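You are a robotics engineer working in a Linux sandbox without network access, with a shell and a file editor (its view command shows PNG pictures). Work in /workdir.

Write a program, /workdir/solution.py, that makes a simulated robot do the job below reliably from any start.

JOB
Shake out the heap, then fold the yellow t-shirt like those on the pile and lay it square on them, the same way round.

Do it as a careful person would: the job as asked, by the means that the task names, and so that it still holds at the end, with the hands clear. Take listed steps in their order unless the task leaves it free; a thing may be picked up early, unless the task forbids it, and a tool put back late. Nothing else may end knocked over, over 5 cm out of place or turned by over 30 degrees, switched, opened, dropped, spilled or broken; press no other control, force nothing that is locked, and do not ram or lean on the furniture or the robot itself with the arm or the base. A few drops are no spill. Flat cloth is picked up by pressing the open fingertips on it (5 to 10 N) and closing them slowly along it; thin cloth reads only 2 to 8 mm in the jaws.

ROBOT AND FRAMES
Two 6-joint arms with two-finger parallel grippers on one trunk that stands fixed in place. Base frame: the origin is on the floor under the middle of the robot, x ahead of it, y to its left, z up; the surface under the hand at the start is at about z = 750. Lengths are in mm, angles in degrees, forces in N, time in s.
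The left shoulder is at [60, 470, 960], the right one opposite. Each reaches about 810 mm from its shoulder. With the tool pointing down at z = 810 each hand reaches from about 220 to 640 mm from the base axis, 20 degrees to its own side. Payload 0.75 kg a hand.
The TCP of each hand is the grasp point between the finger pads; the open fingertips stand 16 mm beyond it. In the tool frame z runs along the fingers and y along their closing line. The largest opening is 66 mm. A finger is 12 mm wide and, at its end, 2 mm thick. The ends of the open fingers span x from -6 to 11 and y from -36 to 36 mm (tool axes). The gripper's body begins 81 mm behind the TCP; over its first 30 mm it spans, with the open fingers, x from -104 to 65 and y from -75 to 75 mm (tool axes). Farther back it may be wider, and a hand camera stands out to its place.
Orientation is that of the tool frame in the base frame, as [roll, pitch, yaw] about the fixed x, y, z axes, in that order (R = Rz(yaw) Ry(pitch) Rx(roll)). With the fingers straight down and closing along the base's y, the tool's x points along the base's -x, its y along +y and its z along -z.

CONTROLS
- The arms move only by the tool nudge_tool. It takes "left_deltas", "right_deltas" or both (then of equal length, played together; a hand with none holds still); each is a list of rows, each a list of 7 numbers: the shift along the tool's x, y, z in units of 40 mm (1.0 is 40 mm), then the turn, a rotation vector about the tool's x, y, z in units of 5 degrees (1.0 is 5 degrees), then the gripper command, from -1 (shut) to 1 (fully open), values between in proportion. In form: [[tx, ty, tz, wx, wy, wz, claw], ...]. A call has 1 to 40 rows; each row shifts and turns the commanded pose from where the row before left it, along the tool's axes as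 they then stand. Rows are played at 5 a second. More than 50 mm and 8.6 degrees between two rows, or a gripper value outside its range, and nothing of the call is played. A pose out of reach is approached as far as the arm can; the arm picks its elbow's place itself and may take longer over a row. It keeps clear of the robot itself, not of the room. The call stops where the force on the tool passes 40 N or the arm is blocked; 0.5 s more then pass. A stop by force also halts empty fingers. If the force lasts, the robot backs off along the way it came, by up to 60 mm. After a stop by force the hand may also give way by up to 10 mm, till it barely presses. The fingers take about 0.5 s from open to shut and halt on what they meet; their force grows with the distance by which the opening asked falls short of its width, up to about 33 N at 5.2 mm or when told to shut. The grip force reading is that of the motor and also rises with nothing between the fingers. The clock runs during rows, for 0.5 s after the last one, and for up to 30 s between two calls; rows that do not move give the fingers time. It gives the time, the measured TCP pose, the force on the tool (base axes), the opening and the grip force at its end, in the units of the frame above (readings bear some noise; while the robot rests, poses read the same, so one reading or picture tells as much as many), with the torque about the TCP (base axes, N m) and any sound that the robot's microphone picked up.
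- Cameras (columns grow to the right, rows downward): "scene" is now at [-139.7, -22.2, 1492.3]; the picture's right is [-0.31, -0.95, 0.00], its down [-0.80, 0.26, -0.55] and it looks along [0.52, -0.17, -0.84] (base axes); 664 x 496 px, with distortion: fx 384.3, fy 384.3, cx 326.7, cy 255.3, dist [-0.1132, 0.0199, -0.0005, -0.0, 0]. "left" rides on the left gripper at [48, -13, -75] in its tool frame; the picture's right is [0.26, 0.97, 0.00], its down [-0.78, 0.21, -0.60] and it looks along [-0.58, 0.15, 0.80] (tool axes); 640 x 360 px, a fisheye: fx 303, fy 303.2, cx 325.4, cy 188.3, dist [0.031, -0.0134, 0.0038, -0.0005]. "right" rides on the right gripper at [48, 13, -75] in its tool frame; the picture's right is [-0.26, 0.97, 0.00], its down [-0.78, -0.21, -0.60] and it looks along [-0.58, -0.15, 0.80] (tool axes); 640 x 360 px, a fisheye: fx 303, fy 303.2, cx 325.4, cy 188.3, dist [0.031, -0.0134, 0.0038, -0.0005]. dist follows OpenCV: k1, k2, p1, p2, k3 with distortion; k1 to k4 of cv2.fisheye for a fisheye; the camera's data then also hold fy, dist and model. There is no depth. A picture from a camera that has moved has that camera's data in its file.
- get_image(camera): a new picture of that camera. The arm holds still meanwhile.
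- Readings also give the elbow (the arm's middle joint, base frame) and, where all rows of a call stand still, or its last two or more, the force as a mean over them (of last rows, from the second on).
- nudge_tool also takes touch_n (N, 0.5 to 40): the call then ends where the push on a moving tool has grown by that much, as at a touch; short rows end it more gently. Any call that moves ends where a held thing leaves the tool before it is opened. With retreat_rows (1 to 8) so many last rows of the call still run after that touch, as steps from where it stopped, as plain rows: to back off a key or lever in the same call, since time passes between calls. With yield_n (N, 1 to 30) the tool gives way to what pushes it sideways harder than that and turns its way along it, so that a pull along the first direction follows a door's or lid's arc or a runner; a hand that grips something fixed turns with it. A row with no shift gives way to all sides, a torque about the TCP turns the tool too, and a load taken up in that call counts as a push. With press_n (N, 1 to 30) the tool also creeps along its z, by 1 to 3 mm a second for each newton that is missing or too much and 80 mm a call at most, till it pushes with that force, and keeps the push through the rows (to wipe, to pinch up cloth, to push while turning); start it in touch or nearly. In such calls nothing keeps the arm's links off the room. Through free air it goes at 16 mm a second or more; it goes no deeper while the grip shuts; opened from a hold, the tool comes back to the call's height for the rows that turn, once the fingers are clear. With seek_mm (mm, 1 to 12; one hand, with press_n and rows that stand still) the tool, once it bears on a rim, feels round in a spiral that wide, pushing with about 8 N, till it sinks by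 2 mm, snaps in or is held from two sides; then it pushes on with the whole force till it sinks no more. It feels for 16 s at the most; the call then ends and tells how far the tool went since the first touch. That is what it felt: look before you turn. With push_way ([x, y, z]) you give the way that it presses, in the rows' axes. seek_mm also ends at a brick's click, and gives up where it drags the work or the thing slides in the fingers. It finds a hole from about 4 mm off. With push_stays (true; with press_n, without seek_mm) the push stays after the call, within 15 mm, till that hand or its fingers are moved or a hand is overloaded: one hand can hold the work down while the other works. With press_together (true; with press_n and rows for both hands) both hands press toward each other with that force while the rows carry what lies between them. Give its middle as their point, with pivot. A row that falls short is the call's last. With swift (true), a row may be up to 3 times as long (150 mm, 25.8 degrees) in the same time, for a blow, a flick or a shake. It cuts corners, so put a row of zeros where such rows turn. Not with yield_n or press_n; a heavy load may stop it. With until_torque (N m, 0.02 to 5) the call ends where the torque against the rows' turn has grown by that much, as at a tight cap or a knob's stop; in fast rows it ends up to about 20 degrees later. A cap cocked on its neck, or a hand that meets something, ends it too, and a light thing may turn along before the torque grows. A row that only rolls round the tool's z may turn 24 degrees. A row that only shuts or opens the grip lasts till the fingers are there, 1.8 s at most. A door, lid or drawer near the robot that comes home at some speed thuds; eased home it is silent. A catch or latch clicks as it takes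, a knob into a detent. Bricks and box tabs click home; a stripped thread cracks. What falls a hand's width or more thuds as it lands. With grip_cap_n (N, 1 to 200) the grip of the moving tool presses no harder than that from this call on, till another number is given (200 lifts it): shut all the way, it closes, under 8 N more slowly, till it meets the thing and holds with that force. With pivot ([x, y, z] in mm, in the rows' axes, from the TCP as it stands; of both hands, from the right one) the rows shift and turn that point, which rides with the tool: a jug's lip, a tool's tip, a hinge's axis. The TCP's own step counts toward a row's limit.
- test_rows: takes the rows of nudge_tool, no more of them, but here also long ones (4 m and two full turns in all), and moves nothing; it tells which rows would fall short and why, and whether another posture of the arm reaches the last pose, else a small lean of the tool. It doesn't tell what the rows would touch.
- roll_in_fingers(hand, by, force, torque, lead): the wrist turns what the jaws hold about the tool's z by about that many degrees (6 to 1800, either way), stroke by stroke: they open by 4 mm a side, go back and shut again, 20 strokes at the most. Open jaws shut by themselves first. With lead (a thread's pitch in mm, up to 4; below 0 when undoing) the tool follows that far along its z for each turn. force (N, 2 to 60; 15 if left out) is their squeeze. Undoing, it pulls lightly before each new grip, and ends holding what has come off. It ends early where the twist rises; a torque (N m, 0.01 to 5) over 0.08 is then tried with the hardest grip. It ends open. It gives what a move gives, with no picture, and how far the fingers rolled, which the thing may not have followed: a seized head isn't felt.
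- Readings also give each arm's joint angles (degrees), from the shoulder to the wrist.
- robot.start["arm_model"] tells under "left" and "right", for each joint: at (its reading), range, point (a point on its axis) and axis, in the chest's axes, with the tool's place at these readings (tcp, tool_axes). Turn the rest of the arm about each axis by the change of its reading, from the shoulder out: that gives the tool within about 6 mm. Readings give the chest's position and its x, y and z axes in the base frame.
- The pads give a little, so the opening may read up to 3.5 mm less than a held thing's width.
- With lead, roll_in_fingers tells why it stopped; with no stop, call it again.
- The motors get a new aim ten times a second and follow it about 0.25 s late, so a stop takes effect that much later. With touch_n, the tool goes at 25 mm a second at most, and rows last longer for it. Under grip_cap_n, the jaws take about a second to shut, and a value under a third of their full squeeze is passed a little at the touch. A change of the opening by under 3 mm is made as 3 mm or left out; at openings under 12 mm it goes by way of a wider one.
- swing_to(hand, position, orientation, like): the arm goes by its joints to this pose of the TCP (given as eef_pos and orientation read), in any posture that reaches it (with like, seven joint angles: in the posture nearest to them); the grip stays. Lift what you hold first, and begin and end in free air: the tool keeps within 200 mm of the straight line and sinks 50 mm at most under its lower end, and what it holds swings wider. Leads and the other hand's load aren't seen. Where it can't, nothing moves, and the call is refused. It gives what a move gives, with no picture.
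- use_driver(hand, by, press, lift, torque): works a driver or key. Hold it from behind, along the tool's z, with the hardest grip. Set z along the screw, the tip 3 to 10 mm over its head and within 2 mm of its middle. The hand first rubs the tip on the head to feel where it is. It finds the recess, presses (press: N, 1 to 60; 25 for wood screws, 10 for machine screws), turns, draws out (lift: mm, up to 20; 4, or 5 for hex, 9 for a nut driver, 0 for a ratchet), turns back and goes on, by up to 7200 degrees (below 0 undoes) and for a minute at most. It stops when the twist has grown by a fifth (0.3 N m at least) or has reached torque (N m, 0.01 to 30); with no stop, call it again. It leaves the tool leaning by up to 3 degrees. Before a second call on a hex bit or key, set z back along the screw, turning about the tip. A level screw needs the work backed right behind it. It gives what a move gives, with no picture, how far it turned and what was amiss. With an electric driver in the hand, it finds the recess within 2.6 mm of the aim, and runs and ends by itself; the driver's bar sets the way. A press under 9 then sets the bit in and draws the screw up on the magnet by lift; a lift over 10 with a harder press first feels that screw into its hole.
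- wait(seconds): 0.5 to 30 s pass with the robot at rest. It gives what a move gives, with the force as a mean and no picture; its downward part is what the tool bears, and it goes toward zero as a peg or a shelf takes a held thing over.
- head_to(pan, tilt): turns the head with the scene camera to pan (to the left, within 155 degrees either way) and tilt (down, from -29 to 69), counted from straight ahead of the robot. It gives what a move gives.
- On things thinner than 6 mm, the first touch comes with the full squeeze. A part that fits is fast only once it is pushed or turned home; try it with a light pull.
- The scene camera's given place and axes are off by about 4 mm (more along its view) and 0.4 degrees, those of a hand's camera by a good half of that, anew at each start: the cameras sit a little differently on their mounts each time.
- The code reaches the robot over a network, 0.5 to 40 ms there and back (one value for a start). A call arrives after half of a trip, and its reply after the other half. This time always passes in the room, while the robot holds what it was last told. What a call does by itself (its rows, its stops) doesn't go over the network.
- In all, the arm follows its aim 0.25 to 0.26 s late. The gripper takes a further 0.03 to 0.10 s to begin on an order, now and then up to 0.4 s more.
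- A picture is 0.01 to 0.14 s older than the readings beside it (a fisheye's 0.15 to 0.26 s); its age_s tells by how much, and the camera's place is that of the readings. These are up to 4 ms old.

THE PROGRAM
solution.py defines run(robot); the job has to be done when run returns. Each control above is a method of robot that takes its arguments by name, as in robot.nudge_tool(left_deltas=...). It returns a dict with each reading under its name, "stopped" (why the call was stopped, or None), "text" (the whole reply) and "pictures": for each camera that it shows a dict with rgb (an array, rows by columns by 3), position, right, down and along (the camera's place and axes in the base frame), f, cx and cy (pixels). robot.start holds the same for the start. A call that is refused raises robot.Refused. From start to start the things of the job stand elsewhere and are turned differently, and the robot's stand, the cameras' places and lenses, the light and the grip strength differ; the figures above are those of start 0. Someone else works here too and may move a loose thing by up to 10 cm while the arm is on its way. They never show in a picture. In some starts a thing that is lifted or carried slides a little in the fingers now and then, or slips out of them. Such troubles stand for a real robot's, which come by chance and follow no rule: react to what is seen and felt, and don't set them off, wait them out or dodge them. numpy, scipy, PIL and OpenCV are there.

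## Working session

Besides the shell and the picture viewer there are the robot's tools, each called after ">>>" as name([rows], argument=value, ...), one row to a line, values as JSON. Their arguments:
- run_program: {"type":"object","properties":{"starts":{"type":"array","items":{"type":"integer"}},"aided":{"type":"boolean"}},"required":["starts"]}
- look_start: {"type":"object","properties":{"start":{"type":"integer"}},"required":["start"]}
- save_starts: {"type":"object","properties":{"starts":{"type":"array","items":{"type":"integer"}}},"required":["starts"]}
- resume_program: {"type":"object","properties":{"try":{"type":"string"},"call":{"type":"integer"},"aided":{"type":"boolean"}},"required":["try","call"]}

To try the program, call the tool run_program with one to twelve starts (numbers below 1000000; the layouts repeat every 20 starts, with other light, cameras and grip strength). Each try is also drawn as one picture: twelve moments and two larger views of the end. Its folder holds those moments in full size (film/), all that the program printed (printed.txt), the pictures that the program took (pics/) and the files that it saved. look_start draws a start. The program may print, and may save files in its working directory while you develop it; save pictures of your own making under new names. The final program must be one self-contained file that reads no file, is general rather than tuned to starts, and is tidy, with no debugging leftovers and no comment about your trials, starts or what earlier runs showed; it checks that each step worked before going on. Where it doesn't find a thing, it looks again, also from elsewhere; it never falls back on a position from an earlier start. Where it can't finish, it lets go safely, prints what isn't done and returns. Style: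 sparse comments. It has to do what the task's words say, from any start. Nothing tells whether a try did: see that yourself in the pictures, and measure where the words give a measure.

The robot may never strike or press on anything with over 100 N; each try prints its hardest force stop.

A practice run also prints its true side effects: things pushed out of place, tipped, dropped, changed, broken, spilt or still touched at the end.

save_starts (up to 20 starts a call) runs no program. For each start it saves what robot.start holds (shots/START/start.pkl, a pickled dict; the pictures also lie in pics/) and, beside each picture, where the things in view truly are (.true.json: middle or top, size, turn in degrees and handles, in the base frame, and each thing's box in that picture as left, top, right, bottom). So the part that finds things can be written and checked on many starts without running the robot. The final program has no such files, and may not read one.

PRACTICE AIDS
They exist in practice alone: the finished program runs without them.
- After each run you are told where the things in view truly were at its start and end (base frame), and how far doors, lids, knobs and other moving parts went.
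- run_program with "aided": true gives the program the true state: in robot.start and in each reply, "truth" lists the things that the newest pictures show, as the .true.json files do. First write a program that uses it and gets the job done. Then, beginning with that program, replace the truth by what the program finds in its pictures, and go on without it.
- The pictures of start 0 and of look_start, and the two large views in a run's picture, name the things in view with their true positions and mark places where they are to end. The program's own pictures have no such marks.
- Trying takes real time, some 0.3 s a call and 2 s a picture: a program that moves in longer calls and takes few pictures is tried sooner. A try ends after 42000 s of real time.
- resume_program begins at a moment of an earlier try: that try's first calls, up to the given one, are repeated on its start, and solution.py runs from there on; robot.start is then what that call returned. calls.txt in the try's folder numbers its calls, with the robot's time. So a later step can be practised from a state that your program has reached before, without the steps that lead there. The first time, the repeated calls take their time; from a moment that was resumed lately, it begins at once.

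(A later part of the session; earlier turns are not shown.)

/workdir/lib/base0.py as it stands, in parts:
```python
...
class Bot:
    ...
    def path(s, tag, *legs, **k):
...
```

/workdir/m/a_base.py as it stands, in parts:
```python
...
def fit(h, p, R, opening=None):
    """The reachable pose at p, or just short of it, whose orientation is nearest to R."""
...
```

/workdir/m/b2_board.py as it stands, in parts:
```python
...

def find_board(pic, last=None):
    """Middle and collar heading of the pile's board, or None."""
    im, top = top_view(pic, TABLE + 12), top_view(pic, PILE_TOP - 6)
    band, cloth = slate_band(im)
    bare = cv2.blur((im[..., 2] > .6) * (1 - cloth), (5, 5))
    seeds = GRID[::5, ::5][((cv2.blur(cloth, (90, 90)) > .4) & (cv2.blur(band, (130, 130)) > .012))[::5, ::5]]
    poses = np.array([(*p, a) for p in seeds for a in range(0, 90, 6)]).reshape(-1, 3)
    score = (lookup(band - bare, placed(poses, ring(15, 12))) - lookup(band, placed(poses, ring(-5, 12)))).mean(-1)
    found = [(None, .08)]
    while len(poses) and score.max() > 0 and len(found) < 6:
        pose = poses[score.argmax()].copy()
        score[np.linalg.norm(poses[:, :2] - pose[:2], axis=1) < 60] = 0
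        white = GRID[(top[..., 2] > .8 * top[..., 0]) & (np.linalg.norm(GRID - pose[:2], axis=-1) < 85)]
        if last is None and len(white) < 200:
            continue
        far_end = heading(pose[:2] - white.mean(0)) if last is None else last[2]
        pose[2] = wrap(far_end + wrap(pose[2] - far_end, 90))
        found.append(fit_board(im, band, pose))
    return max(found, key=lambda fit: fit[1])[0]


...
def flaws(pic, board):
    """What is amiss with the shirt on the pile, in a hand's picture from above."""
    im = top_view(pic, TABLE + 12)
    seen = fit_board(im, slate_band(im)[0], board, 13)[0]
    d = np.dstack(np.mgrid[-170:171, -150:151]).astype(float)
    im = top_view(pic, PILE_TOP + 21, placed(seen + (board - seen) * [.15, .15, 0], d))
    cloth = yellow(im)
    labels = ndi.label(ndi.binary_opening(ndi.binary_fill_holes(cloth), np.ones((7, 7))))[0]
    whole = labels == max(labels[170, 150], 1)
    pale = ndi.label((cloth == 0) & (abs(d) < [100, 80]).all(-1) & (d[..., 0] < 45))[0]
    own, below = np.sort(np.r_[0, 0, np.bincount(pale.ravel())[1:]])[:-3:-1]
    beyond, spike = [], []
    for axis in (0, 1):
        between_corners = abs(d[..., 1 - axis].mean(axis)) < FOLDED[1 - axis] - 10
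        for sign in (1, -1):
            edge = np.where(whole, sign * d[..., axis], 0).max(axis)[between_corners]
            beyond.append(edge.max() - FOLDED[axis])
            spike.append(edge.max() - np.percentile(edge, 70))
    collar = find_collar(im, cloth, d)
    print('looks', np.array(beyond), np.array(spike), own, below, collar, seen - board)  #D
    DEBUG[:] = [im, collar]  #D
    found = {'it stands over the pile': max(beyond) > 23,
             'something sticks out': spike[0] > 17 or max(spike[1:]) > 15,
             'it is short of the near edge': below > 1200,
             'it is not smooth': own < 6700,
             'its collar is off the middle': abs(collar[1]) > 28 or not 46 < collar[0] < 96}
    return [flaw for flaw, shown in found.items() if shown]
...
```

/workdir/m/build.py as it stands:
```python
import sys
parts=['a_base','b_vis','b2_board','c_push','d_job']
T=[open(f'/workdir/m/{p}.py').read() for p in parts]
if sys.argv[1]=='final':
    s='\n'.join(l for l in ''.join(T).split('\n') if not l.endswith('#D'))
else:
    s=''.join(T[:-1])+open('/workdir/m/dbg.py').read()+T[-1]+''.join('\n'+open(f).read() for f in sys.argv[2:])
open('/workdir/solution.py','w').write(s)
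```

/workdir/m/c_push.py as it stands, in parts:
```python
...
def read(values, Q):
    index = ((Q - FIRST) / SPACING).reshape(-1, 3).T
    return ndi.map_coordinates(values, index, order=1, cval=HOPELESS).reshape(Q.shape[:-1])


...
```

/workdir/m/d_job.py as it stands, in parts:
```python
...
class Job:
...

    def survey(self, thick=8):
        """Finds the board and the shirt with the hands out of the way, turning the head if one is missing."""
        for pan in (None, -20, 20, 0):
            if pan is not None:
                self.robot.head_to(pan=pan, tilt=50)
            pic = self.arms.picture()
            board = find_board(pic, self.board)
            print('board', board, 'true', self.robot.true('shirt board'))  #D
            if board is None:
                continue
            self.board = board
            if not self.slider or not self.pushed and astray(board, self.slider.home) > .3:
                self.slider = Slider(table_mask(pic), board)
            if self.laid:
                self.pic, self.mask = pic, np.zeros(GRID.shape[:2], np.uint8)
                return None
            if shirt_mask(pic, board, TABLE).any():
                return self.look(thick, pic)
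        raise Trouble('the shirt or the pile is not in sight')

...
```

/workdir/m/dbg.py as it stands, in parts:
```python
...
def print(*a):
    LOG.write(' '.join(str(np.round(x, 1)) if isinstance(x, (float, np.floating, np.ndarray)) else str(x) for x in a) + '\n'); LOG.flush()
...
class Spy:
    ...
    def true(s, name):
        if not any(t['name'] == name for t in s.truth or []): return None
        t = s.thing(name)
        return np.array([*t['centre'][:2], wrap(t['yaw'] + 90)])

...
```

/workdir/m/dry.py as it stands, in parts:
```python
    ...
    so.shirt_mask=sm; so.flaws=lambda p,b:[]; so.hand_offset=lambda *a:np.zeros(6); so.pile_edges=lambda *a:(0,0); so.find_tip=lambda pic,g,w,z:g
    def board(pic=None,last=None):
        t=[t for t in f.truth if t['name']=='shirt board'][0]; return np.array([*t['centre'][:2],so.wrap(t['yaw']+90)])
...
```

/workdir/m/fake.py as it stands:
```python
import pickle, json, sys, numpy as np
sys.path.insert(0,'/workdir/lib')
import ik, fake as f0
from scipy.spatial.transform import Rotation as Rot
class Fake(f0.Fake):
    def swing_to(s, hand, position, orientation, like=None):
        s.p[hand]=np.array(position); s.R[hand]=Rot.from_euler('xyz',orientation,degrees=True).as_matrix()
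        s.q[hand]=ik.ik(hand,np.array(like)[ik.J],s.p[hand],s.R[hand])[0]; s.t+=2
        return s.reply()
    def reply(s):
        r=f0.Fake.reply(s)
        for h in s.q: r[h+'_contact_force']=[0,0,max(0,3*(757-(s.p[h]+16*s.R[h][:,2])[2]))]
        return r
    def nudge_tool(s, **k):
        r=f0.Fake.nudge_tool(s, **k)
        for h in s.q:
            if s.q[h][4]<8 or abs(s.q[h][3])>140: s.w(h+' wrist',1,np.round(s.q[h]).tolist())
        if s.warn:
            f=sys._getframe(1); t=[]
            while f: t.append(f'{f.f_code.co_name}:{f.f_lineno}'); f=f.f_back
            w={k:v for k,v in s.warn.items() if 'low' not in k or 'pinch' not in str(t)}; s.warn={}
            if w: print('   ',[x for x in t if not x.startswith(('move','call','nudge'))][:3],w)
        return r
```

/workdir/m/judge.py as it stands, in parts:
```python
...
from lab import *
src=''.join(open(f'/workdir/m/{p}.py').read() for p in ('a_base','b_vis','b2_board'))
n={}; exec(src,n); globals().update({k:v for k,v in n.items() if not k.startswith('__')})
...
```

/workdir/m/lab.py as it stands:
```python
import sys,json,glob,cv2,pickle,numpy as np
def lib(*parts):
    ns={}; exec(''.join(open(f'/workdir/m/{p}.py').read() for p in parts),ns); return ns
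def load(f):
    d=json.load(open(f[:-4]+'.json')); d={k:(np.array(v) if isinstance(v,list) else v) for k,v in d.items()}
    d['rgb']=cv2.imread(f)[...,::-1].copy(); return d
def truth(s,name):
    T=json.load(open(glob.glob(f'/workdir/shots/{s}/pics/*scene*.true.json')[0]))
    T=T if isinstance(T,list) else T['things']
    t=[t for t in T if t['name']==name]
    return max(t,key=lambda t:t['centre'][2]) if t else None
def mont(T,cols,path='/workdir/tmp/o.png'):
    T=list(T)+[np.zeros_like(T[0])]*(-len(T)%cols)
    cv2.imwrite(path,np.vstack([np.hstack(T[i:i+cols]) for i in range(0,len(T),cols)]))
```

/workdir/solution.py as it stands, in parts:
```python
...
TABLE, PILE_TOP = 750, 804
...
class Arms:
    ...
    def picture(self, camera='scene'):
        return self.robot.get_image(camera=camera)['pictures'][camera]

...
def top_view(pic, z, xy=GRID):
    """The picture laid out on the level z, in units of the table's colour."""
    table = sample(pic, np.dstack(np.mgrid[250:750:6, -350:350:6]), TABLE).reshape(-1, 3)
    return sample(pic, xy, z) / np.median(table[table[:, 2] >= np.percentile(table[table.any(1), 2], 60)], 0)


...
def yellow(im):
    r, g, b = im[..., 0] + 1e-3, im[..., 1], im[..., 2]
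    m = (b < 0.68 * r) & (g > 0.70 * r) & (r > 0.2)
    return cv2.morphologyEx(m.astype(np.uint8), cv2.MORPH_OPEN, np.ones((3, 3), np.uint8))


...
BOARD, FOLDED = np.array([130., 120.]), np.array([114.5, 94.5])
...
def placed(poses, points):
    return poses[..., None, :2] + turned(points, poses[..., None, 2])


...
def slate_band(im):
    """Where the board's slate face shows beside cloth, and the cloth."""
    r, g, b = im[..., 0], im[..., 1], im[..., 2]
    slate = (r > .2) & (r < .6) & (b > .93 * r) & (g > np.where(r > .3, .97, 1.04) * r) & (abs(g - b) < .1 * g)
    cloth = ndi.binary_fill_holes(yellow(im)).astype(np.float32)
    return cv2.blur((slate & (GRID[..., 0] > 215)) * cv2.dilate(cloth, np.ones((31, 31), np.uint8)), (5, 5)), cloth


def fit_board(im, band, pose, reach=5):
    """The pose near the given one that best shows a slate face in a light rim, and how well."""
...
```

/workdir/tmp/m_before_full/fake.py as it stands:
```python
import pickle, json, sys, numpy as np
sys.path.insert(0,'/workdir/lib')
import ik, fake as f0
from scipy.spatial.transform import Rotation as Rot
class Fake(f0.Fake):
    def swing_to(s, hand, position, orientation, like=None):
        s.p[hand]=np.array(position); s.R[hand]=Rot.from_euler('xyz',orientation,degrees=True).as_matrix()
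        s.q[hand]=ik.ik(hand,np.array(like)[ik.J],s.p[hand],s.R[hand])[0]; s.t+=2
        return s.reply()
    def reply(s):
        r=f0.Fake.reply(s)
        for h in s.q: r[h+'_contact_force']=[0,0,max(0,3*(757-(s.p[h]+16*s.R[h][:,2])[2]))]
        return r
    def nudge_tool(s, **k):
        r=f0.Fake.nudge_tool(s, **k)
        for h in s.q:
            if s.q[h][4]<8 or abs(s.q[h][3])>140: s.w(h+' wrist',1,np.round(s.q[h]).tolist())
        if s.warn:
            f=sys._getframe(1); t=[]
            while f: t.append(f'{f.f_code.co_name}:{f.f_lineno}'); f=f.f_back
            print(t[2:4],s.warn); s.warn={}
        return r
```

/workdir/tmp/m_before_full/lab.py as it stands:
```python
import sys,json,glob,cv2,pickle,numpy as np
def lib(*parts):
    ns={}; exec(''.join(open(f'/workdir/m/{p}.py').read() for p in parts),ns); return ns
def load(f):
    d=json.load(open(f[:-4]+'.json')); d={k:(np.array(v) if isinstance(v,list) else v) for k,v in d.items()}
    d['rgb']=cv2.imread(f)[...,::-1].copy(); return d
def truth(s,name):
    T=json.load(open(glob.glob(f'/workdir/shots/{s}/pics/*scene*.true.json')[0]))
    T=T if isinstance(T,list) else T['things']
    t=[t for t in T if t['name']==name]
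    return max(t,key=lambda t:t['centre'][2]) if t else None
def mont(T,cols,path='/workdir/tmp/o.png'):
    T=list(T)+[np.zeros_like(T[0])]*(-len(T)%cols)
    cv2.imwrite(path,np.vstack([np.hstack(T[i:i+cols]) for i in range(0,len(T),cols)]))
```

View /workdir/tmp/o.png

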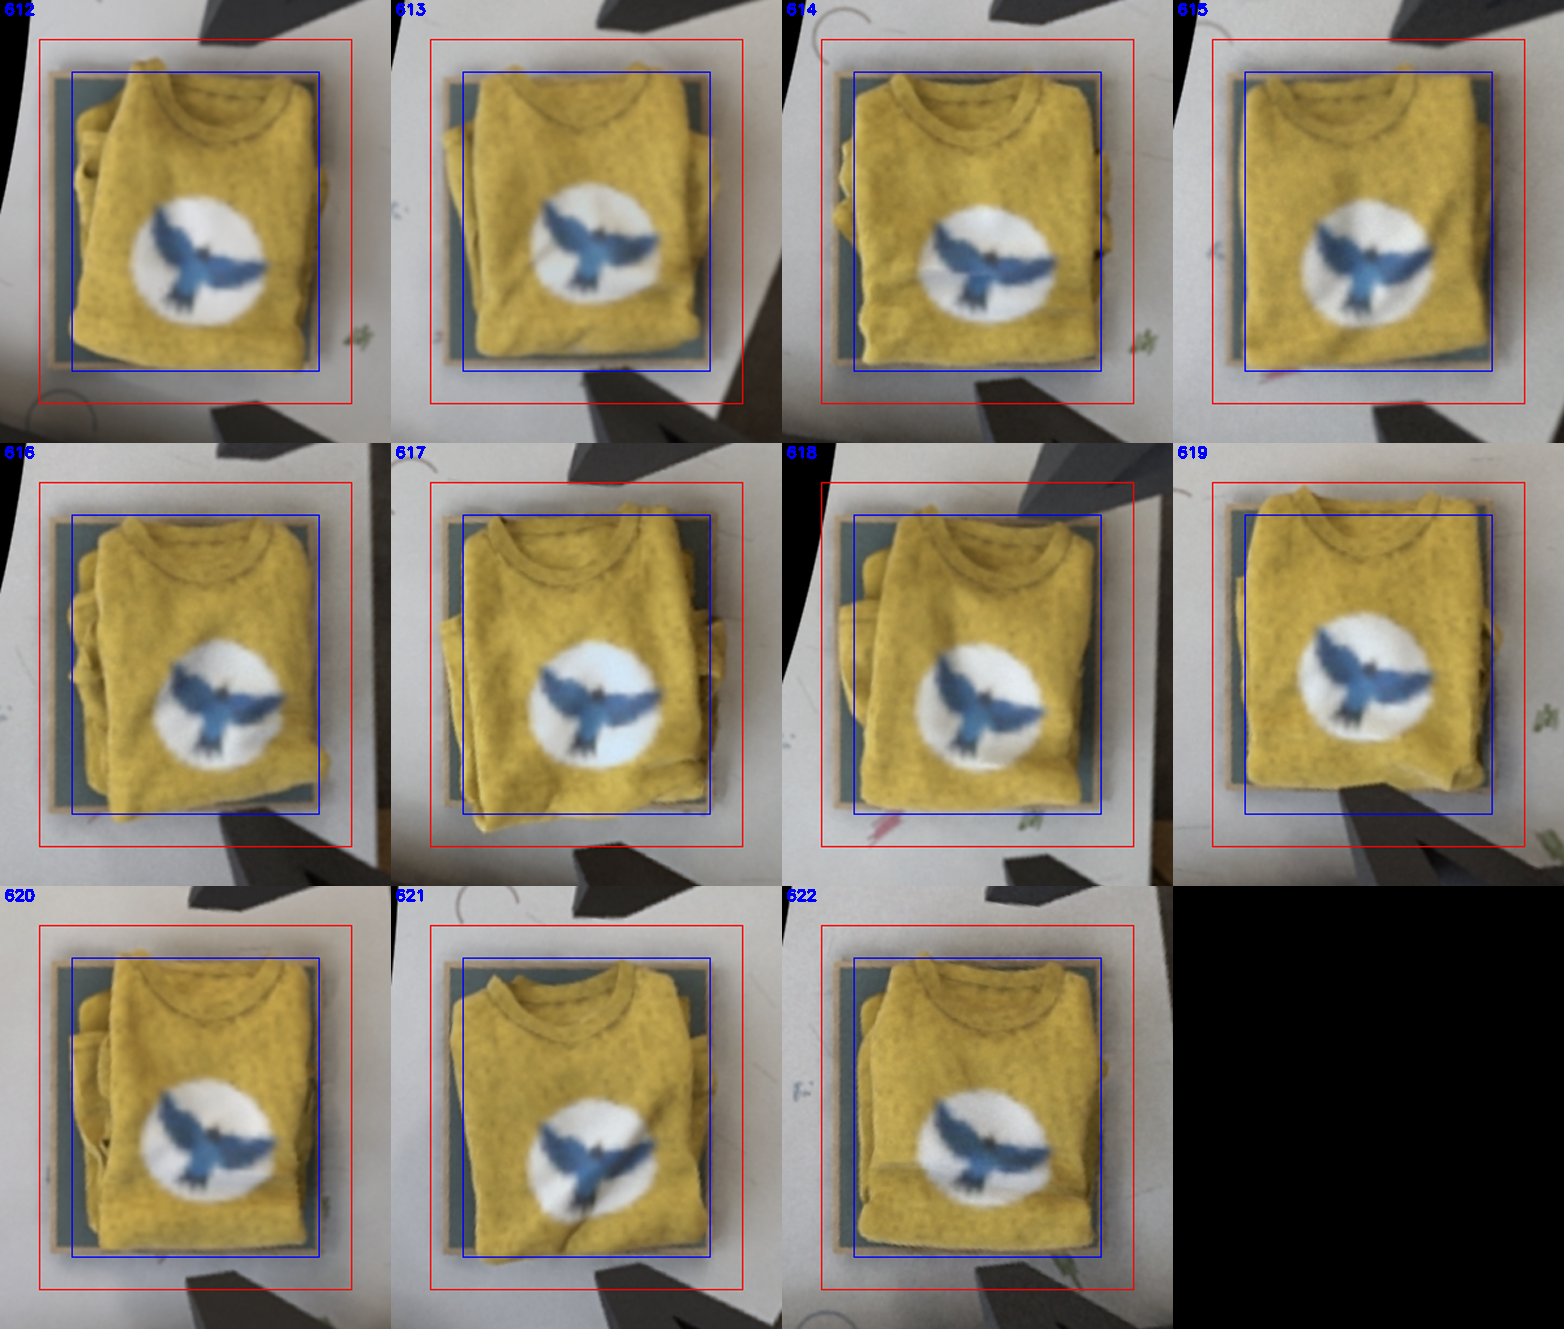

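```bash
cd /workdir; ls -l --time-style=full-iso runs/048_start617/film.png | cut -c30-; ls runs/048_start611/pics | grep png | tr '\n' ' '; cat > tmp/s611.py <<'E'
import sys; sys.path.insert(0,'/workdir/m')
from lab import *
n=lib('a_base','b_vis','b2_board'); globals().update({k:v for k,v in n.items() if not k.startswith('__')})
F=sorted(glob.glob('/workdir/runs/048_start611/pics/*.png'))
T=[]
for f in F:
    k=int(f.split('/')[-1][:3])
    if 255<k<370 or 150<k<175:
        im=cv2.imread(f); im=cv2.resize(im[100:400,130:600] if 'scene' in f else im,(313,200)); cv2.putText(im,f.split('/')[-1][:-4],(4,14),0,.5,(255,255,255),2); T.append(im)
print(len(T)); mont(T,6)
E
python3 tmp/s611.py
```

```text
499 1970-01-01 00:00:00.000000000 +0000 runs/048_start617/film.png
000_left.png 000_right.png 000_scene.png 003_scene.png 004_scene.png 006_left.png 007_right.png 028_scene.png 030_left.png 031_right.png 051_scene.png 052_scene.png 054_right.png 055_left.png 067_scene.png 069_left.png 070_right.png 083_scene.png 084_scene.png 085_scene.png 087_left.png 088_right.png 098_scene.png 100_scene.png 102_scene.png 105_scene.png 106_scene.png 113_scene.png 116_left.png 117_right.png 121_scene.png 123_left.png 124_right.png 142_scene.png 154_scene.png 156_right.png 158_scene.png 165_scene.png 183_scene.png 185_left.png 186_right.png 198_scene.png 200_left.png 201_right.png 213_scene.png 215_left.png 216_right.png 240_scene.png 242_left.png 243_right.png 255_scene.png 257_left.png 258_right.png 272_scene.png 273_scene.png 275_right.png 276_left.png 284_scene.png 286_left.png 287_right.png 296_scene.png 297_scene.png 298_scene.png 300_left.png 301_right.png 308_scene.png 310_scene.png 312_scene.png 315_scene.png 316_scene.png 322_scene.png 325_left.png 326_right.png 329_scene.png 331_left.png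 332_right.png 341_scene.png 350_scene.png 352_scene.png 354_scene.png 356_right.png 358_scene.png 360_scene.png 362_scene.png 368_scene.png 370_scene.png 372_scene.png 374_scene.png 377_scene.png 379_scene.png 381_scene.png 383_scene.png 386_scene.png 388_scene.png 390_scene.png 392_scene.png 395_scene.png 397_scene.png 399_scene.png 401_scene.png 38
```

View /workdir/tmp/o.png

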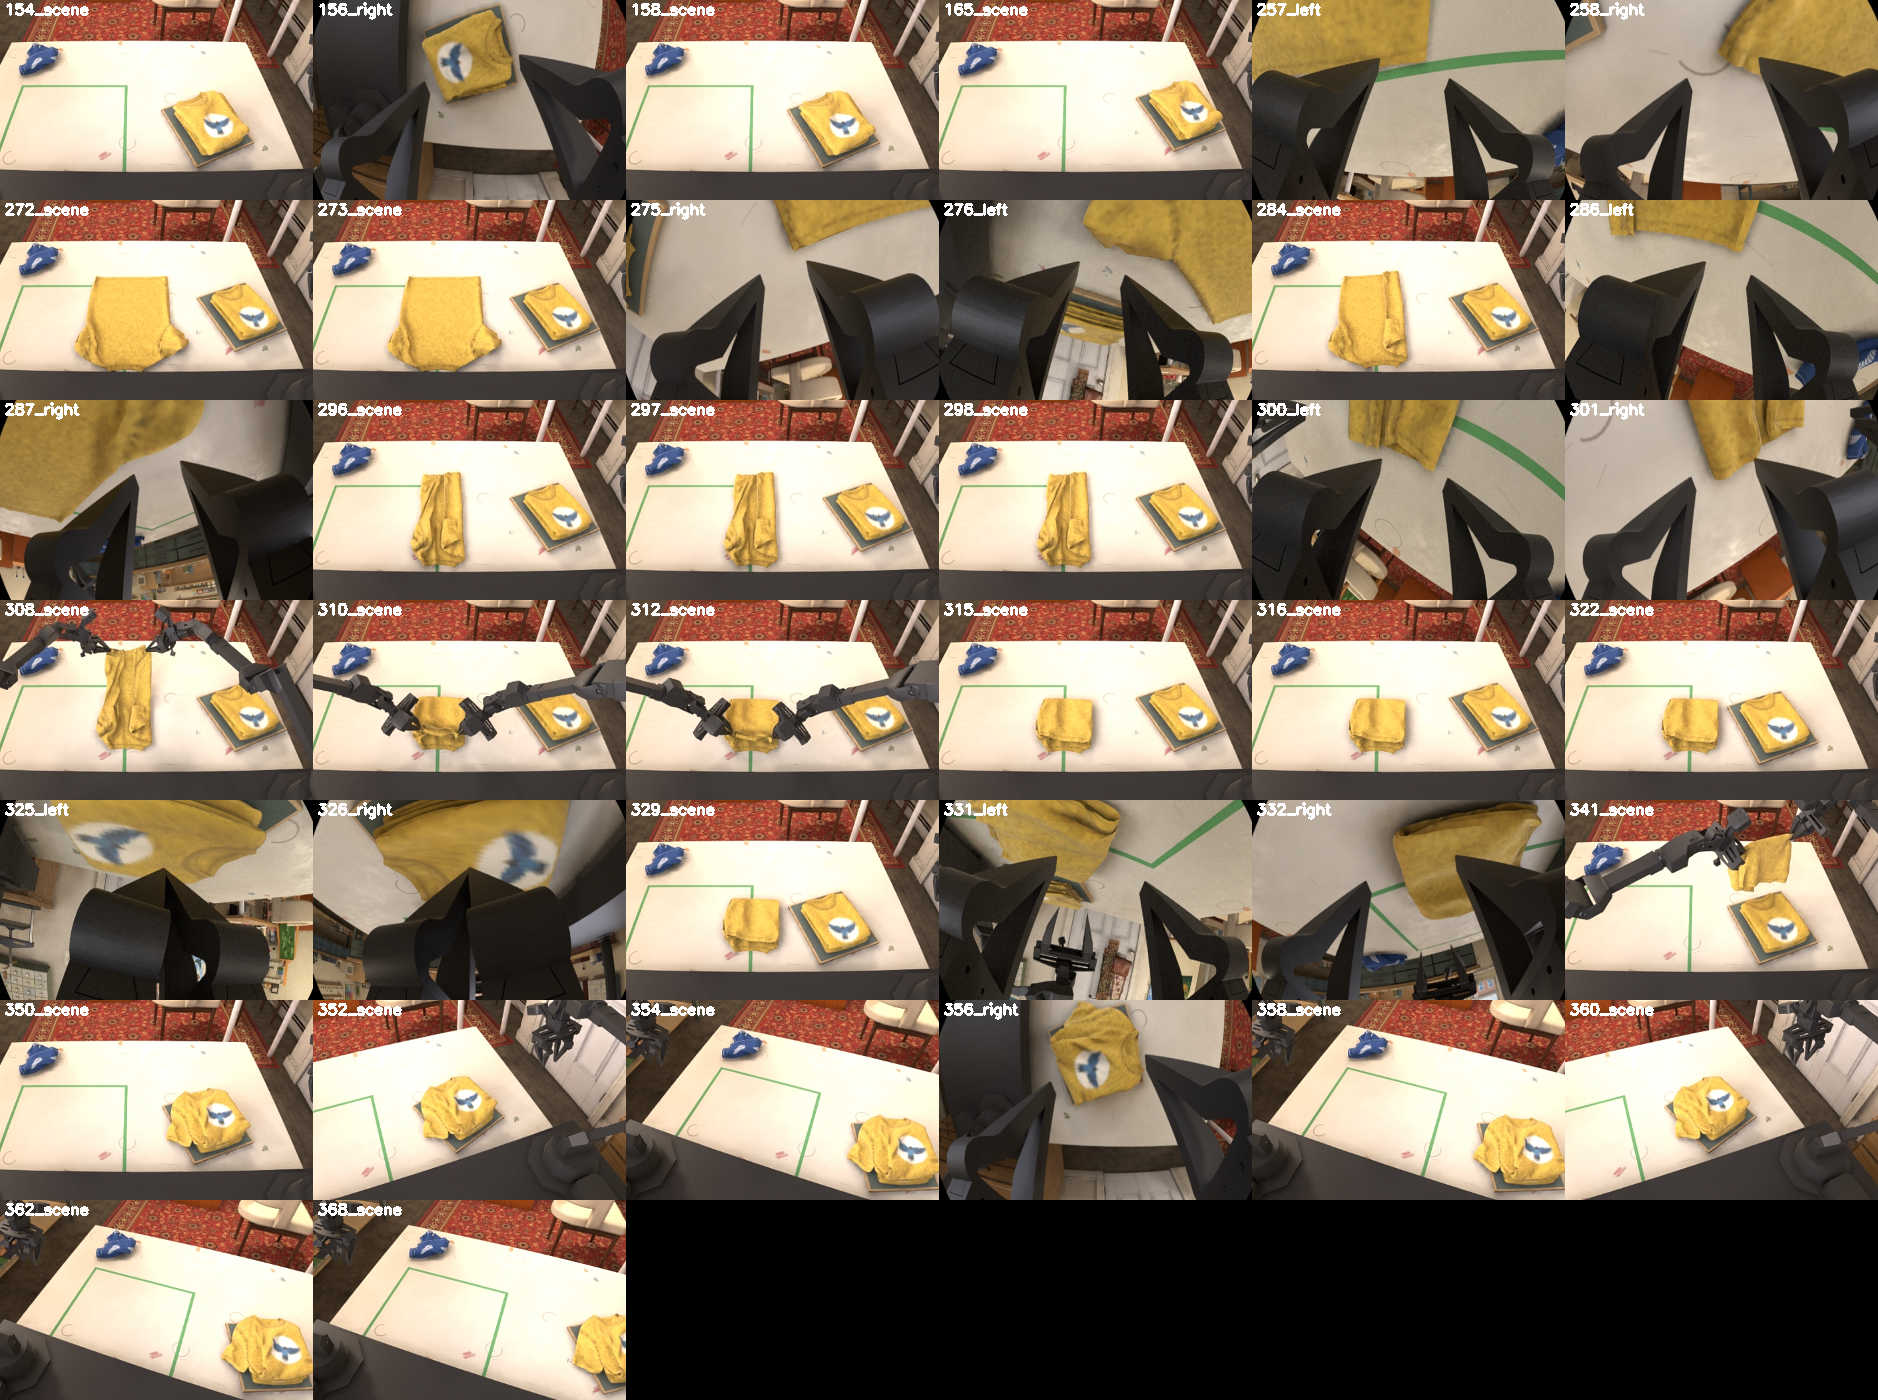

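>>> save_starts(starts=[611])

```text
shots/611: start.pkl, pics/000_scene.true.json, pics/000_right.true.json, pics/000_left.true.json
```

```bash
cd /workdir; cat > tmp/fb.py <<'E'
import sys; sys.path.insert(0,'/workdir/m')
from lab import *
src=''.join(open(f'/workdir/m/{p}.py').read() for p in ('a_base','b_vis','b2_board'))
src=src.replace("    return max(found, key=lambda fit: fit[1])[0]","    return sorted(found[1:], key=lambda fit: -fit[1])")
n={}; exec(src,n)
def show(f,last):
    r=n['find_board'](load(f),np.array(last,float)); print(f[14:],[(p.round().tolist(),round(float(s),3)) for p,s in r[:3]],flush=True)
for k in (329,350,352,354,358,360,362,368,370,372,374,377,401):
    show(f'/workdir/runs/048_start611/pics/{k}_scene.png',(390,-275,25))
for k in (4,28,51,84,154,165,183,198,213,240,255):
    show(f'/workdir/runs/048_start611/pics/{k:03d}_scene.png',(420,-390,10))
E
time python3 tmp/fb.py
```

```text
048_start611/pics/329_scene.png [([402.0, -277.0, 20.0], 0.129), ([310.0, -309.0, 19.0], 0.054)]
048_start611/pics/350_scene.png [([403.0, -277.0, 19.0], 0.068)]
048_start611/pics/352_scene.png [([402.0, -275.0, 20.0], 0.06)]
048_start611/pics/354_scene.png [([403.0, -277.0, 19.0], 0.081)]
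048_start611/pics/358_scene.png [([403.0, -277.0, 19.0], 0.078)]
048_start611/pics/360_scene.png [([402.0, -275.0, 20.0], 0.059)]
048_start611/pics/362_scene.png [([403.0, -277.0, 19.0], 0.081)]
048_start611/pics/368_scene.png [([453.0, -395.0, 30.0], 0.072)]
048_start611/pics/370_scene.png [([453.0, -394.0, 30.0], 0.044)]
048_start611/pics/372_scene.png [([453.0, -395.0, 30.0], 0.069)]
048_start611/pics/374_scene.png [([453.0, -394.0, 30.0], 0.057)]
048_start611/pics/377_scene.png [([453.0, -394.0, 30.0], 0.058)]
048_start611/pics/401_scene.png [([453.0, -394.0, 30.0], 0.059)]
048_start611/pics/004_scene.png [([426.0, -398.0, 10.0], 0.118)]
048_start611/pics/028_scene.png [([426.0, -398.0, 10.0], 0.118)]
048_start611/pics/051_scene.png [([426.0, -398.0, 10.0], 0.133), ([391.0, -200.0, 10.0], 0.071), ([330.0, -413.0, 9.0], 0.054)]
048_start611/pics/084_scene.png [([426.0, -398.0, 10.0], 0.122)]
048_start611/pics/154_scene.png [([394.0, -275.0, 22.0], 0.098), ([300.0, -312.0, 22.0], 0.05)]
048_start611/pics/165_scene.png [([451.0, -422.0, 21.0], 0.084)]
048_start611/pics/183_scene.png [([451.0, -422.0, 21.0], 0.109)]
048_start611/pics/198_scene.png [([451.0, -422.0, 21.0], 0.107)]
048_start611/pics/213_scene.png [([451.0, -422.0, 21.0], 0.106)]
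048_start611/pics/240_scene.png [([451.0, -422.0, 21.0], 0.108)]
048_start611/pics/255_scene.png [([451.0, -422.0, 21.0], 0.109)]
real	0m3.989s
user	0m3.517s
sys	0m0.627s
```

```bash
cd /workdir; cp m/d_job.py m/d_job_048.bak; cp m/b2_board.py m/b2_board_048.bak; python3 - <<'E'
def edit(p,*pairs):
    s=open(p).read()
    for a,b in pairs:
        assert s.count(a)==1,(a,s.count(a)); s=s.replace(a,b)
    open(p,'w').write(s)
edit('m/b2_board.py',
("def find_board(pic, last=None):","def find_board(pic, last=None, least=.08):"),
("found = [(None, .08)]","found = [(None, least)]"))
edit('m/d_job.py',
("""    def survey(self, thick=8):
        \"\"\"Finds the board and the shirt with the hands out of the way, turning the head if one is missing.\"\"\"
        for pan in (None, -20, 20, 0):
            if pan is not None:
                self.robot.head_to(pan=pan, tilt=50)
            pic = self.arms.picture()
            board = find_board(pic, self.board)
""","""    def glance(self, pan):
        self.robot.head_to(pan=pan, tilt=50)
        pic = self.arms.picture()
        self.robot.head_to(pan=0, tilt=50)
        return pic

    def survey(self, thick=8):
        \"\"\"Finds the board and the shirt with the hands out of the way, turning the head if one is missing.\"\"\"
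        for pan, least in ((0, .08), (-20, .08), (20, .08), (0, .05)):
            pic = self.glance(pan) if pan else self.arms.picture()
            # A shirt on the pile may hide much of the board's rim.
            board = find_board(pic, self.board, .03 if self.laid else least)
"""))
E
python3 m/build.py dev; python3 m/dry.py 6 8 2>&1 | grep -v "platform\|stroke" | cut -c1-200
python3 m/build.py final; cp solution.py m/final_049.py; diff m/final_048.py solution.py; grep -cE "#D|DEBUG|traceback|Spy|open\(|truth|V\.get" solution.py
cat > tmp/fb2.py <<'E'
import sys; sys.path[:0]=['/workdir','/workdir/m']
from lab import *
import solution as so
from multiprocessing import Pool
END={611:(449,-388,-60),612:(393,-229,-71),613:(473,-343,-67),614:(384,-440,-82),615:(491,-296,-68),616:(462,-352,-89),617:(400,-334,-79),618:(488,-355,-90),619:(385,-460,-98),620:(406,-413,-100),621:(466,-373,-58),622:(384,-335,-97)}
class Replay:
    def __init__(s,files):
        s.start=pickle.load(open('/workdir/shots/611/start.pkl','rb')); s.files=iter(files); s.pans=[]
    def get_image(s,camera): return {'pictures':{camera:load(next(s.files))}}
    def head_to(s,pan,tilt): s.pans.append(pan)
for s,e in END.items():
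    F=sorted(glob.glob(f'/workdir/runs/048_start{s}/pics/*_scene.png'))
    for f in (F[-13:] if s==611 else F[-1:]):
        b=np.array([e[0],e[1],e[2]+90.]); r=Replay([f]*4); j=so.Job(r); j.board=b+[-50,110,-10]; j.laid=j.pushed=True; j.slider=1
        j.survey(24); print(s,f[-13:-4],(j.board-b).round(),r.pans)
P='/workdir/runs/048_start611/pics/%03d_scene.png'
r=Replay([P%350,P%352,P%354,P%350]); j=so.Job(r); j.board=np.array([402.,-277,20]); j.pushed=True; j.slider=1
try: j.survey(24)
except so.Trouble as t: print('trouble',t)
print('not laid',j.board,r.pans)
E
python3 tmp/fb2.py
```

```text
Traceback (most recent call last):
  File "/workdir/m/dry.py", line 35, in <module>
    t0=time.time(); so.run(f); print(s,'time',round(f.t),'cpu',round(time.time()-t0),[l.strip().split(', in ')[-1] for l in open('log.txt') if 'SHORT' in l or 'Not done' in l or 'again' in l or 'File'
                    ~~~~~~^^^
  File "/workdir/solution.py", line 1382, in run
    step()
    ~~~~^^
  File "/workdir/solution.py", line 1344, in fold_and_lay
    self.survey(24)
    ~~~~~~~~~~~^^^^
  File "/workdir/solution.py", line 882, in survey
    board = find_board(pic, self.board, .03 if self.laid else least)
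TypeError: board() takes from 0 to 2 positional arguments but 3 were given
555c555
< def find_board(pic, last=None):
---
> def find_board(pic, last=None, least=.08):
563c563
<     found = [(None, .08)]
---
>     found = [(None, least)]
807a808,813
>     def glance(self, pan):
>         self.robot.head_to(pan=pan, tilt=50)
>         pic = self.arms.picture()
>         self.robot.head_to(pan=0, tilt=50)
>         return pic
> 
810,814c816,819
<         for pan in (None, -20, 20, 0):
<             if pan is not None:
<                 self.robot.head_to(pan=pan, tilt=50)
<             pic = self.arms.picture()
<             board = find_board(pic, self.board)
---
>         for pan, least in ((0, .08), (-20, .08), (20, .08), (0, .05)):
>             pic = self.glance(pan) if pan else self.arms.picture()
>             # A shirt on the pile may hide much of the board's rim.
>             board = find_board(pic, self.board, .03 if self.laid else least)
0
611 374_scene [ 4. -6.  0.] []
611 377_scene [ 4. -6.  0.] []
611 379_scene [ 4. -6.  0.] []
611 381_scene [ 4. -7.  0.] []
611 383_scene [ 4. -6.  0.] []
611 386_scene [ 4. -6.  0.] []
611 388_scene [ 4. -6.  0.] []
611 390_scene [ 4. -7.  0.] []
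611 392_scene [ 4. -6.  0.] []
611 395_scene [ 4. -6.  0.] []
611 397_scene [ 4. -6.  0.] []
611 399_scene [ 4. -7.  0.] []
611 401_scene [ 4. -6.  0.] []
612 175_scene [2. 8. 0.] []
613 180_scene [ 6. -1.  0.] []
614 162_scene [8. 4. 1.] []
615 171_scene [6. 1. 0.] []
616 220_scene [ 2.  9. -0.] []
617 905_scene [ 9. -1. -0.] []
618 181_scene [-4. -7.  0.] []
619 177_scene [11.  1.  0.] []
620 159_scene [2. 2. 0.] []
621 157_scene [-2.  0.  0.] []
622 175_scene [-2. -1.  0.] []
trouble the shirt or the pile is not in sight
not laid [ 403. -277.   19.] [-20, 0, 20, 0]
```

```bash
cd /workdir; sed -i 's/def board(pic=None,last=None):/def board(pic=None,last=None,least=0):/' m/dry.py; python3 m/build.py dev; python3 m/dry.py 4 6 8 2>&1 | grep -v "platform\|stroke" | cut -c1-200; python3 m/build.py final; cmp solution.py m/final_049.py && echo final
```

```text
4 time 215 cpu 4 []
    ['fold_half:1224', 'g:31', 'twice:1036'] {'hands': (-44, 2)}
    ['fold_half:1225', 'g:31', 'twice:1036'] {'hands': (-44, 1)}
6 time 237 cpu 4 []
8 time 236 cpu 4 []
final
```

>>> run_program(starts=[624,626,628])

```text
start 624: the program ran to its end; ended at 205 s after 160 calls; force stops 0; side effects: none; picture: runs/050_start624/film.png
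truly, at the start (base frame, mm): t-shirt middle [422.0, 59.0, 780.0], its own corners (two of the hem, then the upper outer ends) [[399.0, 47.0, 762.0], [423.0, 40.0, 751.0], [493.0, -21.0, 751.0], [383.0, 155.0, 766.0]], the middle of its top edge [471.0, 85.0, 752.0], 22% lying open; folded t-shirt middle [456.0, -353.0, 793.0], turned -64.0 degrees; folded t-shirt middle [456.0, -356.0, 772.0], turned -65.0 degrees; shirt board middle [455.0, -352.0, 756.0], turned -65.0 degrees
truly, at the end (base frame, mm): t-shirt middle [447.0, -356.0, 817.0], its own corners (two of the hem, then the upper outer ends) [[498.0, -276.0, 811.0], [539.0, -368.0, 813.0], [516.0, -394.0, 821.0], [453.0, -298.0, 812.0]], the middle of its top edge [559.0, -312.0, 805.0], 28% lying open; folded t-shirt middle [457.0, -352.0, 793.0], turned -65.0 degrees; folded t-shirt middle [457.0, -354.0, 772.0], turned -67.0 degrees; shirt board middle [456.0, -351.0, 756.0], turned -66.0 degrees

start 626: the program ran to its end; ended at 518 s after 422 calls; force stops 0; side effects: none; picture: runs/050_start626/film.png
truly, at the start (base frame, mm): t-shirt middle [400.0, 84.0, 780.0], its own corners (two of the hem, then the upper outer ends) [[378.0, 69.0, 762.0], [402.0, 65.0, 751.0], [479.0, 12.0, 751.0], [351.0, 175.0, 766.0]], the middle of its top edge [445.0, 114.0, 752.0], 22% lying open; folded t-shirt middle [497.0, -312.0, 793.0], turned -116.0 degrees; folded t-shirt middle [496.0, -307.0, 772.0], turned -117.0 degrees; shirt board middle [497.0, -311.0, 756.0], turned -117.0 degrees
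truly, at the end (base frame, mm): t-shirt middle [472.0, -282.0, 816.0], its own corners (two of the hem, then the upper outer ends) [[554.0, -233.0, 812.0], [507.0, -410.0, 813.0], [530.0, -351.0, 811.0], [547.0, -224.0, 816.0]], the middle of its top edge [602.0, -282.0, 805.0], 31% lying open; folded t-shirt middle [485.0, -293.0, 793.0], turned -100.0 degrees; folded t-shirt middle [486.0, -298.0, 772.0], turned -101.0 degrees; shirt board middle [485.0, -291.0, 756.0], turned -100.0 degrees
Trying again: the cloth slipped from a hand
Trying again: the shirt does not lie in a strip
Trying again: the fingers caught no cloth
Trying again: the fingers caught no cloth

start 628: the program ran to its end; ended at 215 s after 167 calls; force stops 0; side effects: none; picture: runs/050_start628/film.png
truly, at the start (base frame, mm): t-shirt middle [401.0, -93.0, 780.0], its own corners (two of the hem, then the upper outer ends) [[374.0, -93.0, 762.0], [392.0, -110.0, 751.0], [423.0, -196.0, 751.0], [413.0, 10.0, 766.0]], the middle of its top edge [455.0, -95.0, 752.0], 22% lying open; folded t-shirt middle [468.0, -339.0, 793.0], turned -93.0 degrees; folded t-shirt middle [469.0, -340.0, 772.0], turned -94.0 degrees; shirt board middle [467.0, -337.0, 756.0], turned -93.0 degrees
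truly, at the end (base frame, mm): t-shirt middle [431.0, -340.0, 819.0], its own corners (two of the hem, then the upper outer ends) [[485.0, -315.0, 811.0], [488.0, -395.0, 812.0], [497.0, -378.0, 816.0], [462.0, -312.0, 827.0]], the middle of its top edge [558.0, -337.0, 805.0], 27% lying open; folded t-shirt middle [444.0, -342.0, 793.0], turned -89.0 degrees; folded t-shirt middle [446.0, -340.0, 772.0], turned -90.0 degrees; shirt board middle [443.0, -340.0, 756.0], turned -89.0 degrees
```

```bash
cd /workdir; cmp solution.py m/final_049.py && cmp solution.py runs/050_start624/solution.py && echo "final file is the one that ran"; cat > m/ends.py <<'E'
END['050']={624:(456,-351,-66,559,-312),626:(485,-291,-100,602,-282),628:(443,-340,-89,558,-337)}
E
python3 m/judge.py 050; grep -cE "#D|DEBUG|traceback|Spy|open\(|truth" solution.py
```

```text
final file is the one that ran
624 [-2 -2  2  0] [3 1 4 0] 7807 0 [ 57 -12] [  6 -20   0] true neck [110.  -6.] []
626 [12  4 16 14] [10  6  2 11] 7952 0 [53 28] [ 10 -12   0] true neck [114.  29.] []
628 [ 4  0  0 -4] [4 0 5 6] 8383 0 [61 -6] [ 12 -28   2] true neck [115.   1.] []
0
```

View /workdir/tmp/o.png

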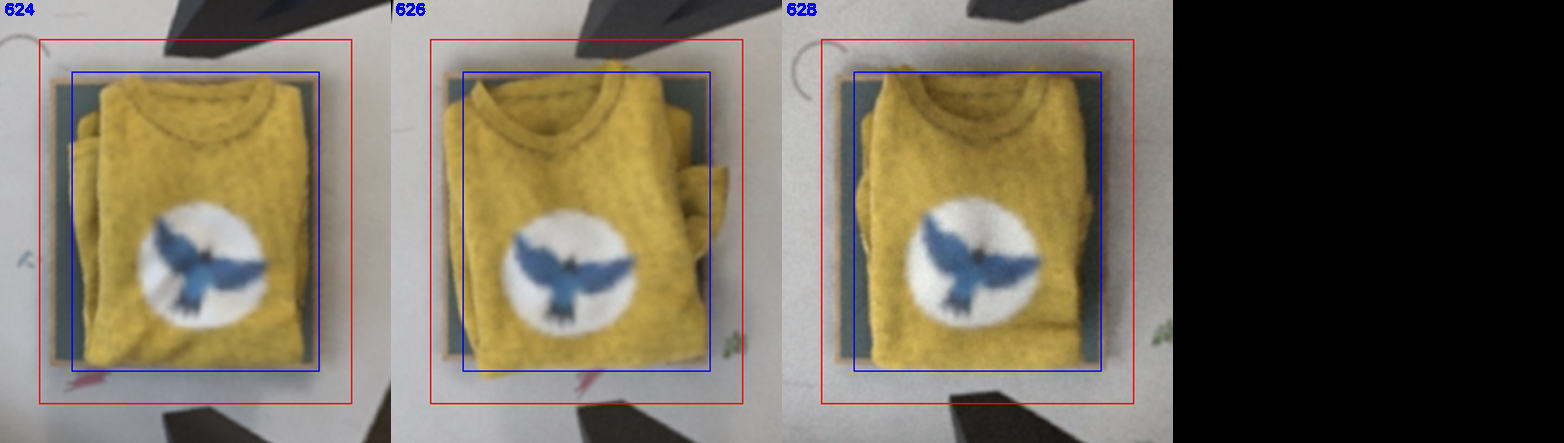

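```bash
cd /workdir; cat > tmp/size.py <<'E'
import sys; sys.path[:0]=['/workdir','/workdir/m']
from lab import *
from solution import *
END={'048':{612:(393,-229,-71),613:(473,-343,-67),614:(384,-440,-82),615:(491,-296,-68),616:(462,-352,-89),617:(400,-334,-79),618:(488,-355,-90),619:(385,-460,-98),620:(406,-413,-100),621:(466,-373,-58),622:(384,-335,-97)}}
exec(open('/workdir/m/ends.py').read())
for r in sys.argv[1:]:
  for s,e in END[r].items():
    b=np.array([e[0],e[1],e[2]+90.]); pic=load(sorted(glob.glob(f'/workdir/runs/{r}_start{s}/pics/*_right.png'))[-1])
    im=top_view(pic,TABLE+12); p0=fit_board(im,slate_band(im)[0],b,13)[0]; best=[]
    for dz in range(-18,19,6):
        im=top_view(pic,TABLE+12+dz); p,sc=fit_board(im,slate_band(im)[0],p0,2); best.append((sc,dz,p))
    sc,dz,seen=max(best,key=lambda t:t[0])
    d=np.dstack(np.mgrid[-170:171,-150:151]).astype(float)
    cloth=yellow(top_view(pic,818+dz,placed(seen+(b-seen)*[.15,.15,0],d)))
    lab=ndi.label(ndi.binary_opening(ndi.binary_fill_holes(cloth),np.ones((7,7))))[0]; P=d[lab==lab[170,150]]
    print(s,'dz',dz,'box vs 229x189:',(np.ptp(P,axis=0)-[229,189]).round(),'edges',(np.r_[P.max(0),-P.min(0)]-np.r_[FOLDED,FOLDED]).round())
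E
python3 tmp/size.py 048 050; grep -h -o '"name": "folded t-shirt"[^}]*' shots/611/pics/000_scene.true.json | cut -c1-250; python3 -c "
import json;T=json.load(open('/workdir/shots/611/pics/000_scene.true.json'));T=T if isinstance(T,list) else T['things'];print([(t['name'],t.get('size')) for t in T])"
```

```text
612 dz 0 box vs 229x189: [14. 12.] edges [12.  2.  2. 10.]
613 dz -12 box vs 229x189: [ 6. 33.] edges [14. 16. -8. 16.]
614 dz -6 box vs 229x189: [ 4. 32.] edges [ 4. 18. -0. 14.]
615 dz -6 box vs 229x189: [12. 15.] edges [10.  6.  2. 10.]
616 dz -6 box vs 229x189: [11. 17.] edges [ 2.  4.  8. 12.]
617 dz -18 box vs 229x189: [37. 44.] edges [16. 18. 22. 26.]
618 dz -12 box vs 229x189: [14. 25.] edges [10. 16.  4. 10.]
619 dz -18 box vs 229x189: [17. 27.] edges [18.  8. -0. 20.]
620 dz -6 box vs 229x189: [ 8. 10.] edges [ 8.  2. -0.  8.]
621 dz -6 box vs 229x189: [ 9. 23.] edges [ 0. 14.  8. 10.]
622 dz -6 box vs 229x189: [6. 9.] edges [ 6. -2. -0. 10.]
624 dz -6 box vs 229x189: [3. 9.] edges [2. 2. 0. 6.]
626 dz -6 box vs 229x189: [25. 37.] edges [14. 18. 10. 20.]
628 dz -6 box vs 229x189: [13.  0.] edges [ 8.  0.  4. -0.]
"name": "folded t-shirt", "centre": [424.0, -392.0, 793.0], "size": [189.0, 229.0, 21.0], "yaw": -80.0, "tilt": 0, "foot_top_z": [783.0, 804.0], "box": [524, 289, 626, 382]
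"name": "folded t-shirt", "centre": [427.0, -385.0, 772.0], "size": [189.0, 229.0, 21.0], "yaw": -81.0, "tilt": 0, "foot_top_z": [760.0, 784.0], "box": [519, 297, 619, 388]
[('t-shirt', None), ('folded t-shirt', [189.0, 229.0, 21.0]), ('folded t-shirt', [189.0, 229.0, 21.0]), ('shirt board', [240.0, 260.0, 12.0])]
```

```bash
cd /workdir; python3 - <<'E'
p='m/b2_board.py'; s=open(p).read()
a="""             'something sticks out':"""
assert s.count(a)==1
s=s.replace(a,"""             'it is larger than the others': max(sum(beyond[:2]), sum(beyond[2:])) > 25,
"""+a); open(p,'w').write(s)
E
python3 m/judge.py 048 050 | awk '{print $1, substr($0, index($0,"true neck"))}'; python3 m/build.py final; cp solution.py m/final_051.py; diff m/final_049.py solution.py; python3 -c "import solution"; grep -cE "#D|DEBUG|traceback|Spy|open\(|truth" solution.py
```

```text
612 true neck [115. -22.] []
613 true neck [120.   2.] []
614 true neck [108.   7.] []
615 true neck [111.  21.] []
616 true neck [110.  -7.] []
617 true neck [118.  15.] ['it is larger than the others']
618 true neck [112. -16.] []
619 true neck [120.  -6.] []
620 true neck [116. -10.] []
621 true neck [97. 18.] []
622 true neck [109. -13.] []
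624 true neck [110.  -6.] []
626 true neck [114.  29.] ['it is larger than the others']
628 true neck [115.   1.] []
620a621
>              'it is larger than the others': max(sum(beyond[:2]), sum(beyond[2:])) > 25,
0
```

>>> run_program(starts=[623,625])

```text
start 623: the program ran to its end; ended at 185 s after 151 calls; force stops 0; side effects: none; picture: runs/051_start623/film.png
truly, at the start (base frame, mm): t-shirt middle [410.0, -9.0, 780.0], its own corners (two of the hem, then the upper outer ends) [[392.0, -28.0, 762.0], [416.0, -27.0, 751.0], [502.0, -63.0, 751.0], [343.0, 70.0, 766.0]], the middle of its top edge [448.0, 31.0, 752.0], 21% lying open; folded t-shirt middle [420.0, -435.0, 793.0], turned -60.0 degrees; folded t-shirt middle [420.0, -437.0, 772.0], turned -62.0 degrees; shirt board middle [419.0, -434.0, 756.0], turned -61.0 degrees
truly, at the end (base frame, mm): t-shirt middle [418.0, -452.0, 820.0], its own corners (two of the hem, then the upper outer ends) [[467.0, -396.0, 816.0], [469.0, -507.0, 824.0], [511.0, -474.0, 812.0], [410.0, -372.0, 829.0]], the middle of its top edge [522.0, -400.0, 802.0], 26% lying open; folded t-shirt middle [420.0, -451.0, 793.0], turned -64.0 degrees; folded t-shirt middle [420.0, -453.0, 772.0], turned -66.0 degrees; shirt board middle [419.0, -450.0, 756.0], turned -65.0 degrees

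start 625: the program ran to its end; ended at 183 s after 143 calls; force stops 0; side effects: none; picture: runs/051_start625/film.png
truly, at the start (base frame, mm): t-shirt middle [483.0, 81.0, 780.0], its own corners (two of the hem, then the upper outer ends) [[458.0, 71.0, 762.0], [481.0, 63.0, 751.0], [546.0, -4.0, 751.0], [451.0, 180.0, 766.0]], the middle of its top edge [533.0, 103.0, 752.0], 22% lying open; folded t-shirt middle [436.0, -307.0, 793.0], turned -93.0 degrees; folded t-shirt middle [437.0, -309.0, 772.0], turned -94.0 degrees; shirt board middle [435.0, -306.0, 756.0], turned -93.0 degrees
truly, at the end (base frame, mm): t-shirt middle [424.0, -328.0, 817.0], its own corners (two of the hem, then the upper outer ends) [[478.0, -273.0, 815.0], [514.0, -377.0, 815.0], [490.0, -358.0, 813.0], [435.0, -262.0, 832.0]], the middle of its top edge [539.0, -296.0, 804.0], 28% lying open; folded t-shirt middle [432.0, -332.0, 793.0], turned -79.0 degrees; folded t-shirt middle [434.0, -325.0, 772.0], turned -80.0 degrees; shirt board middle [431.0, -330.0, 756.0], turned -79.0 degrees
```

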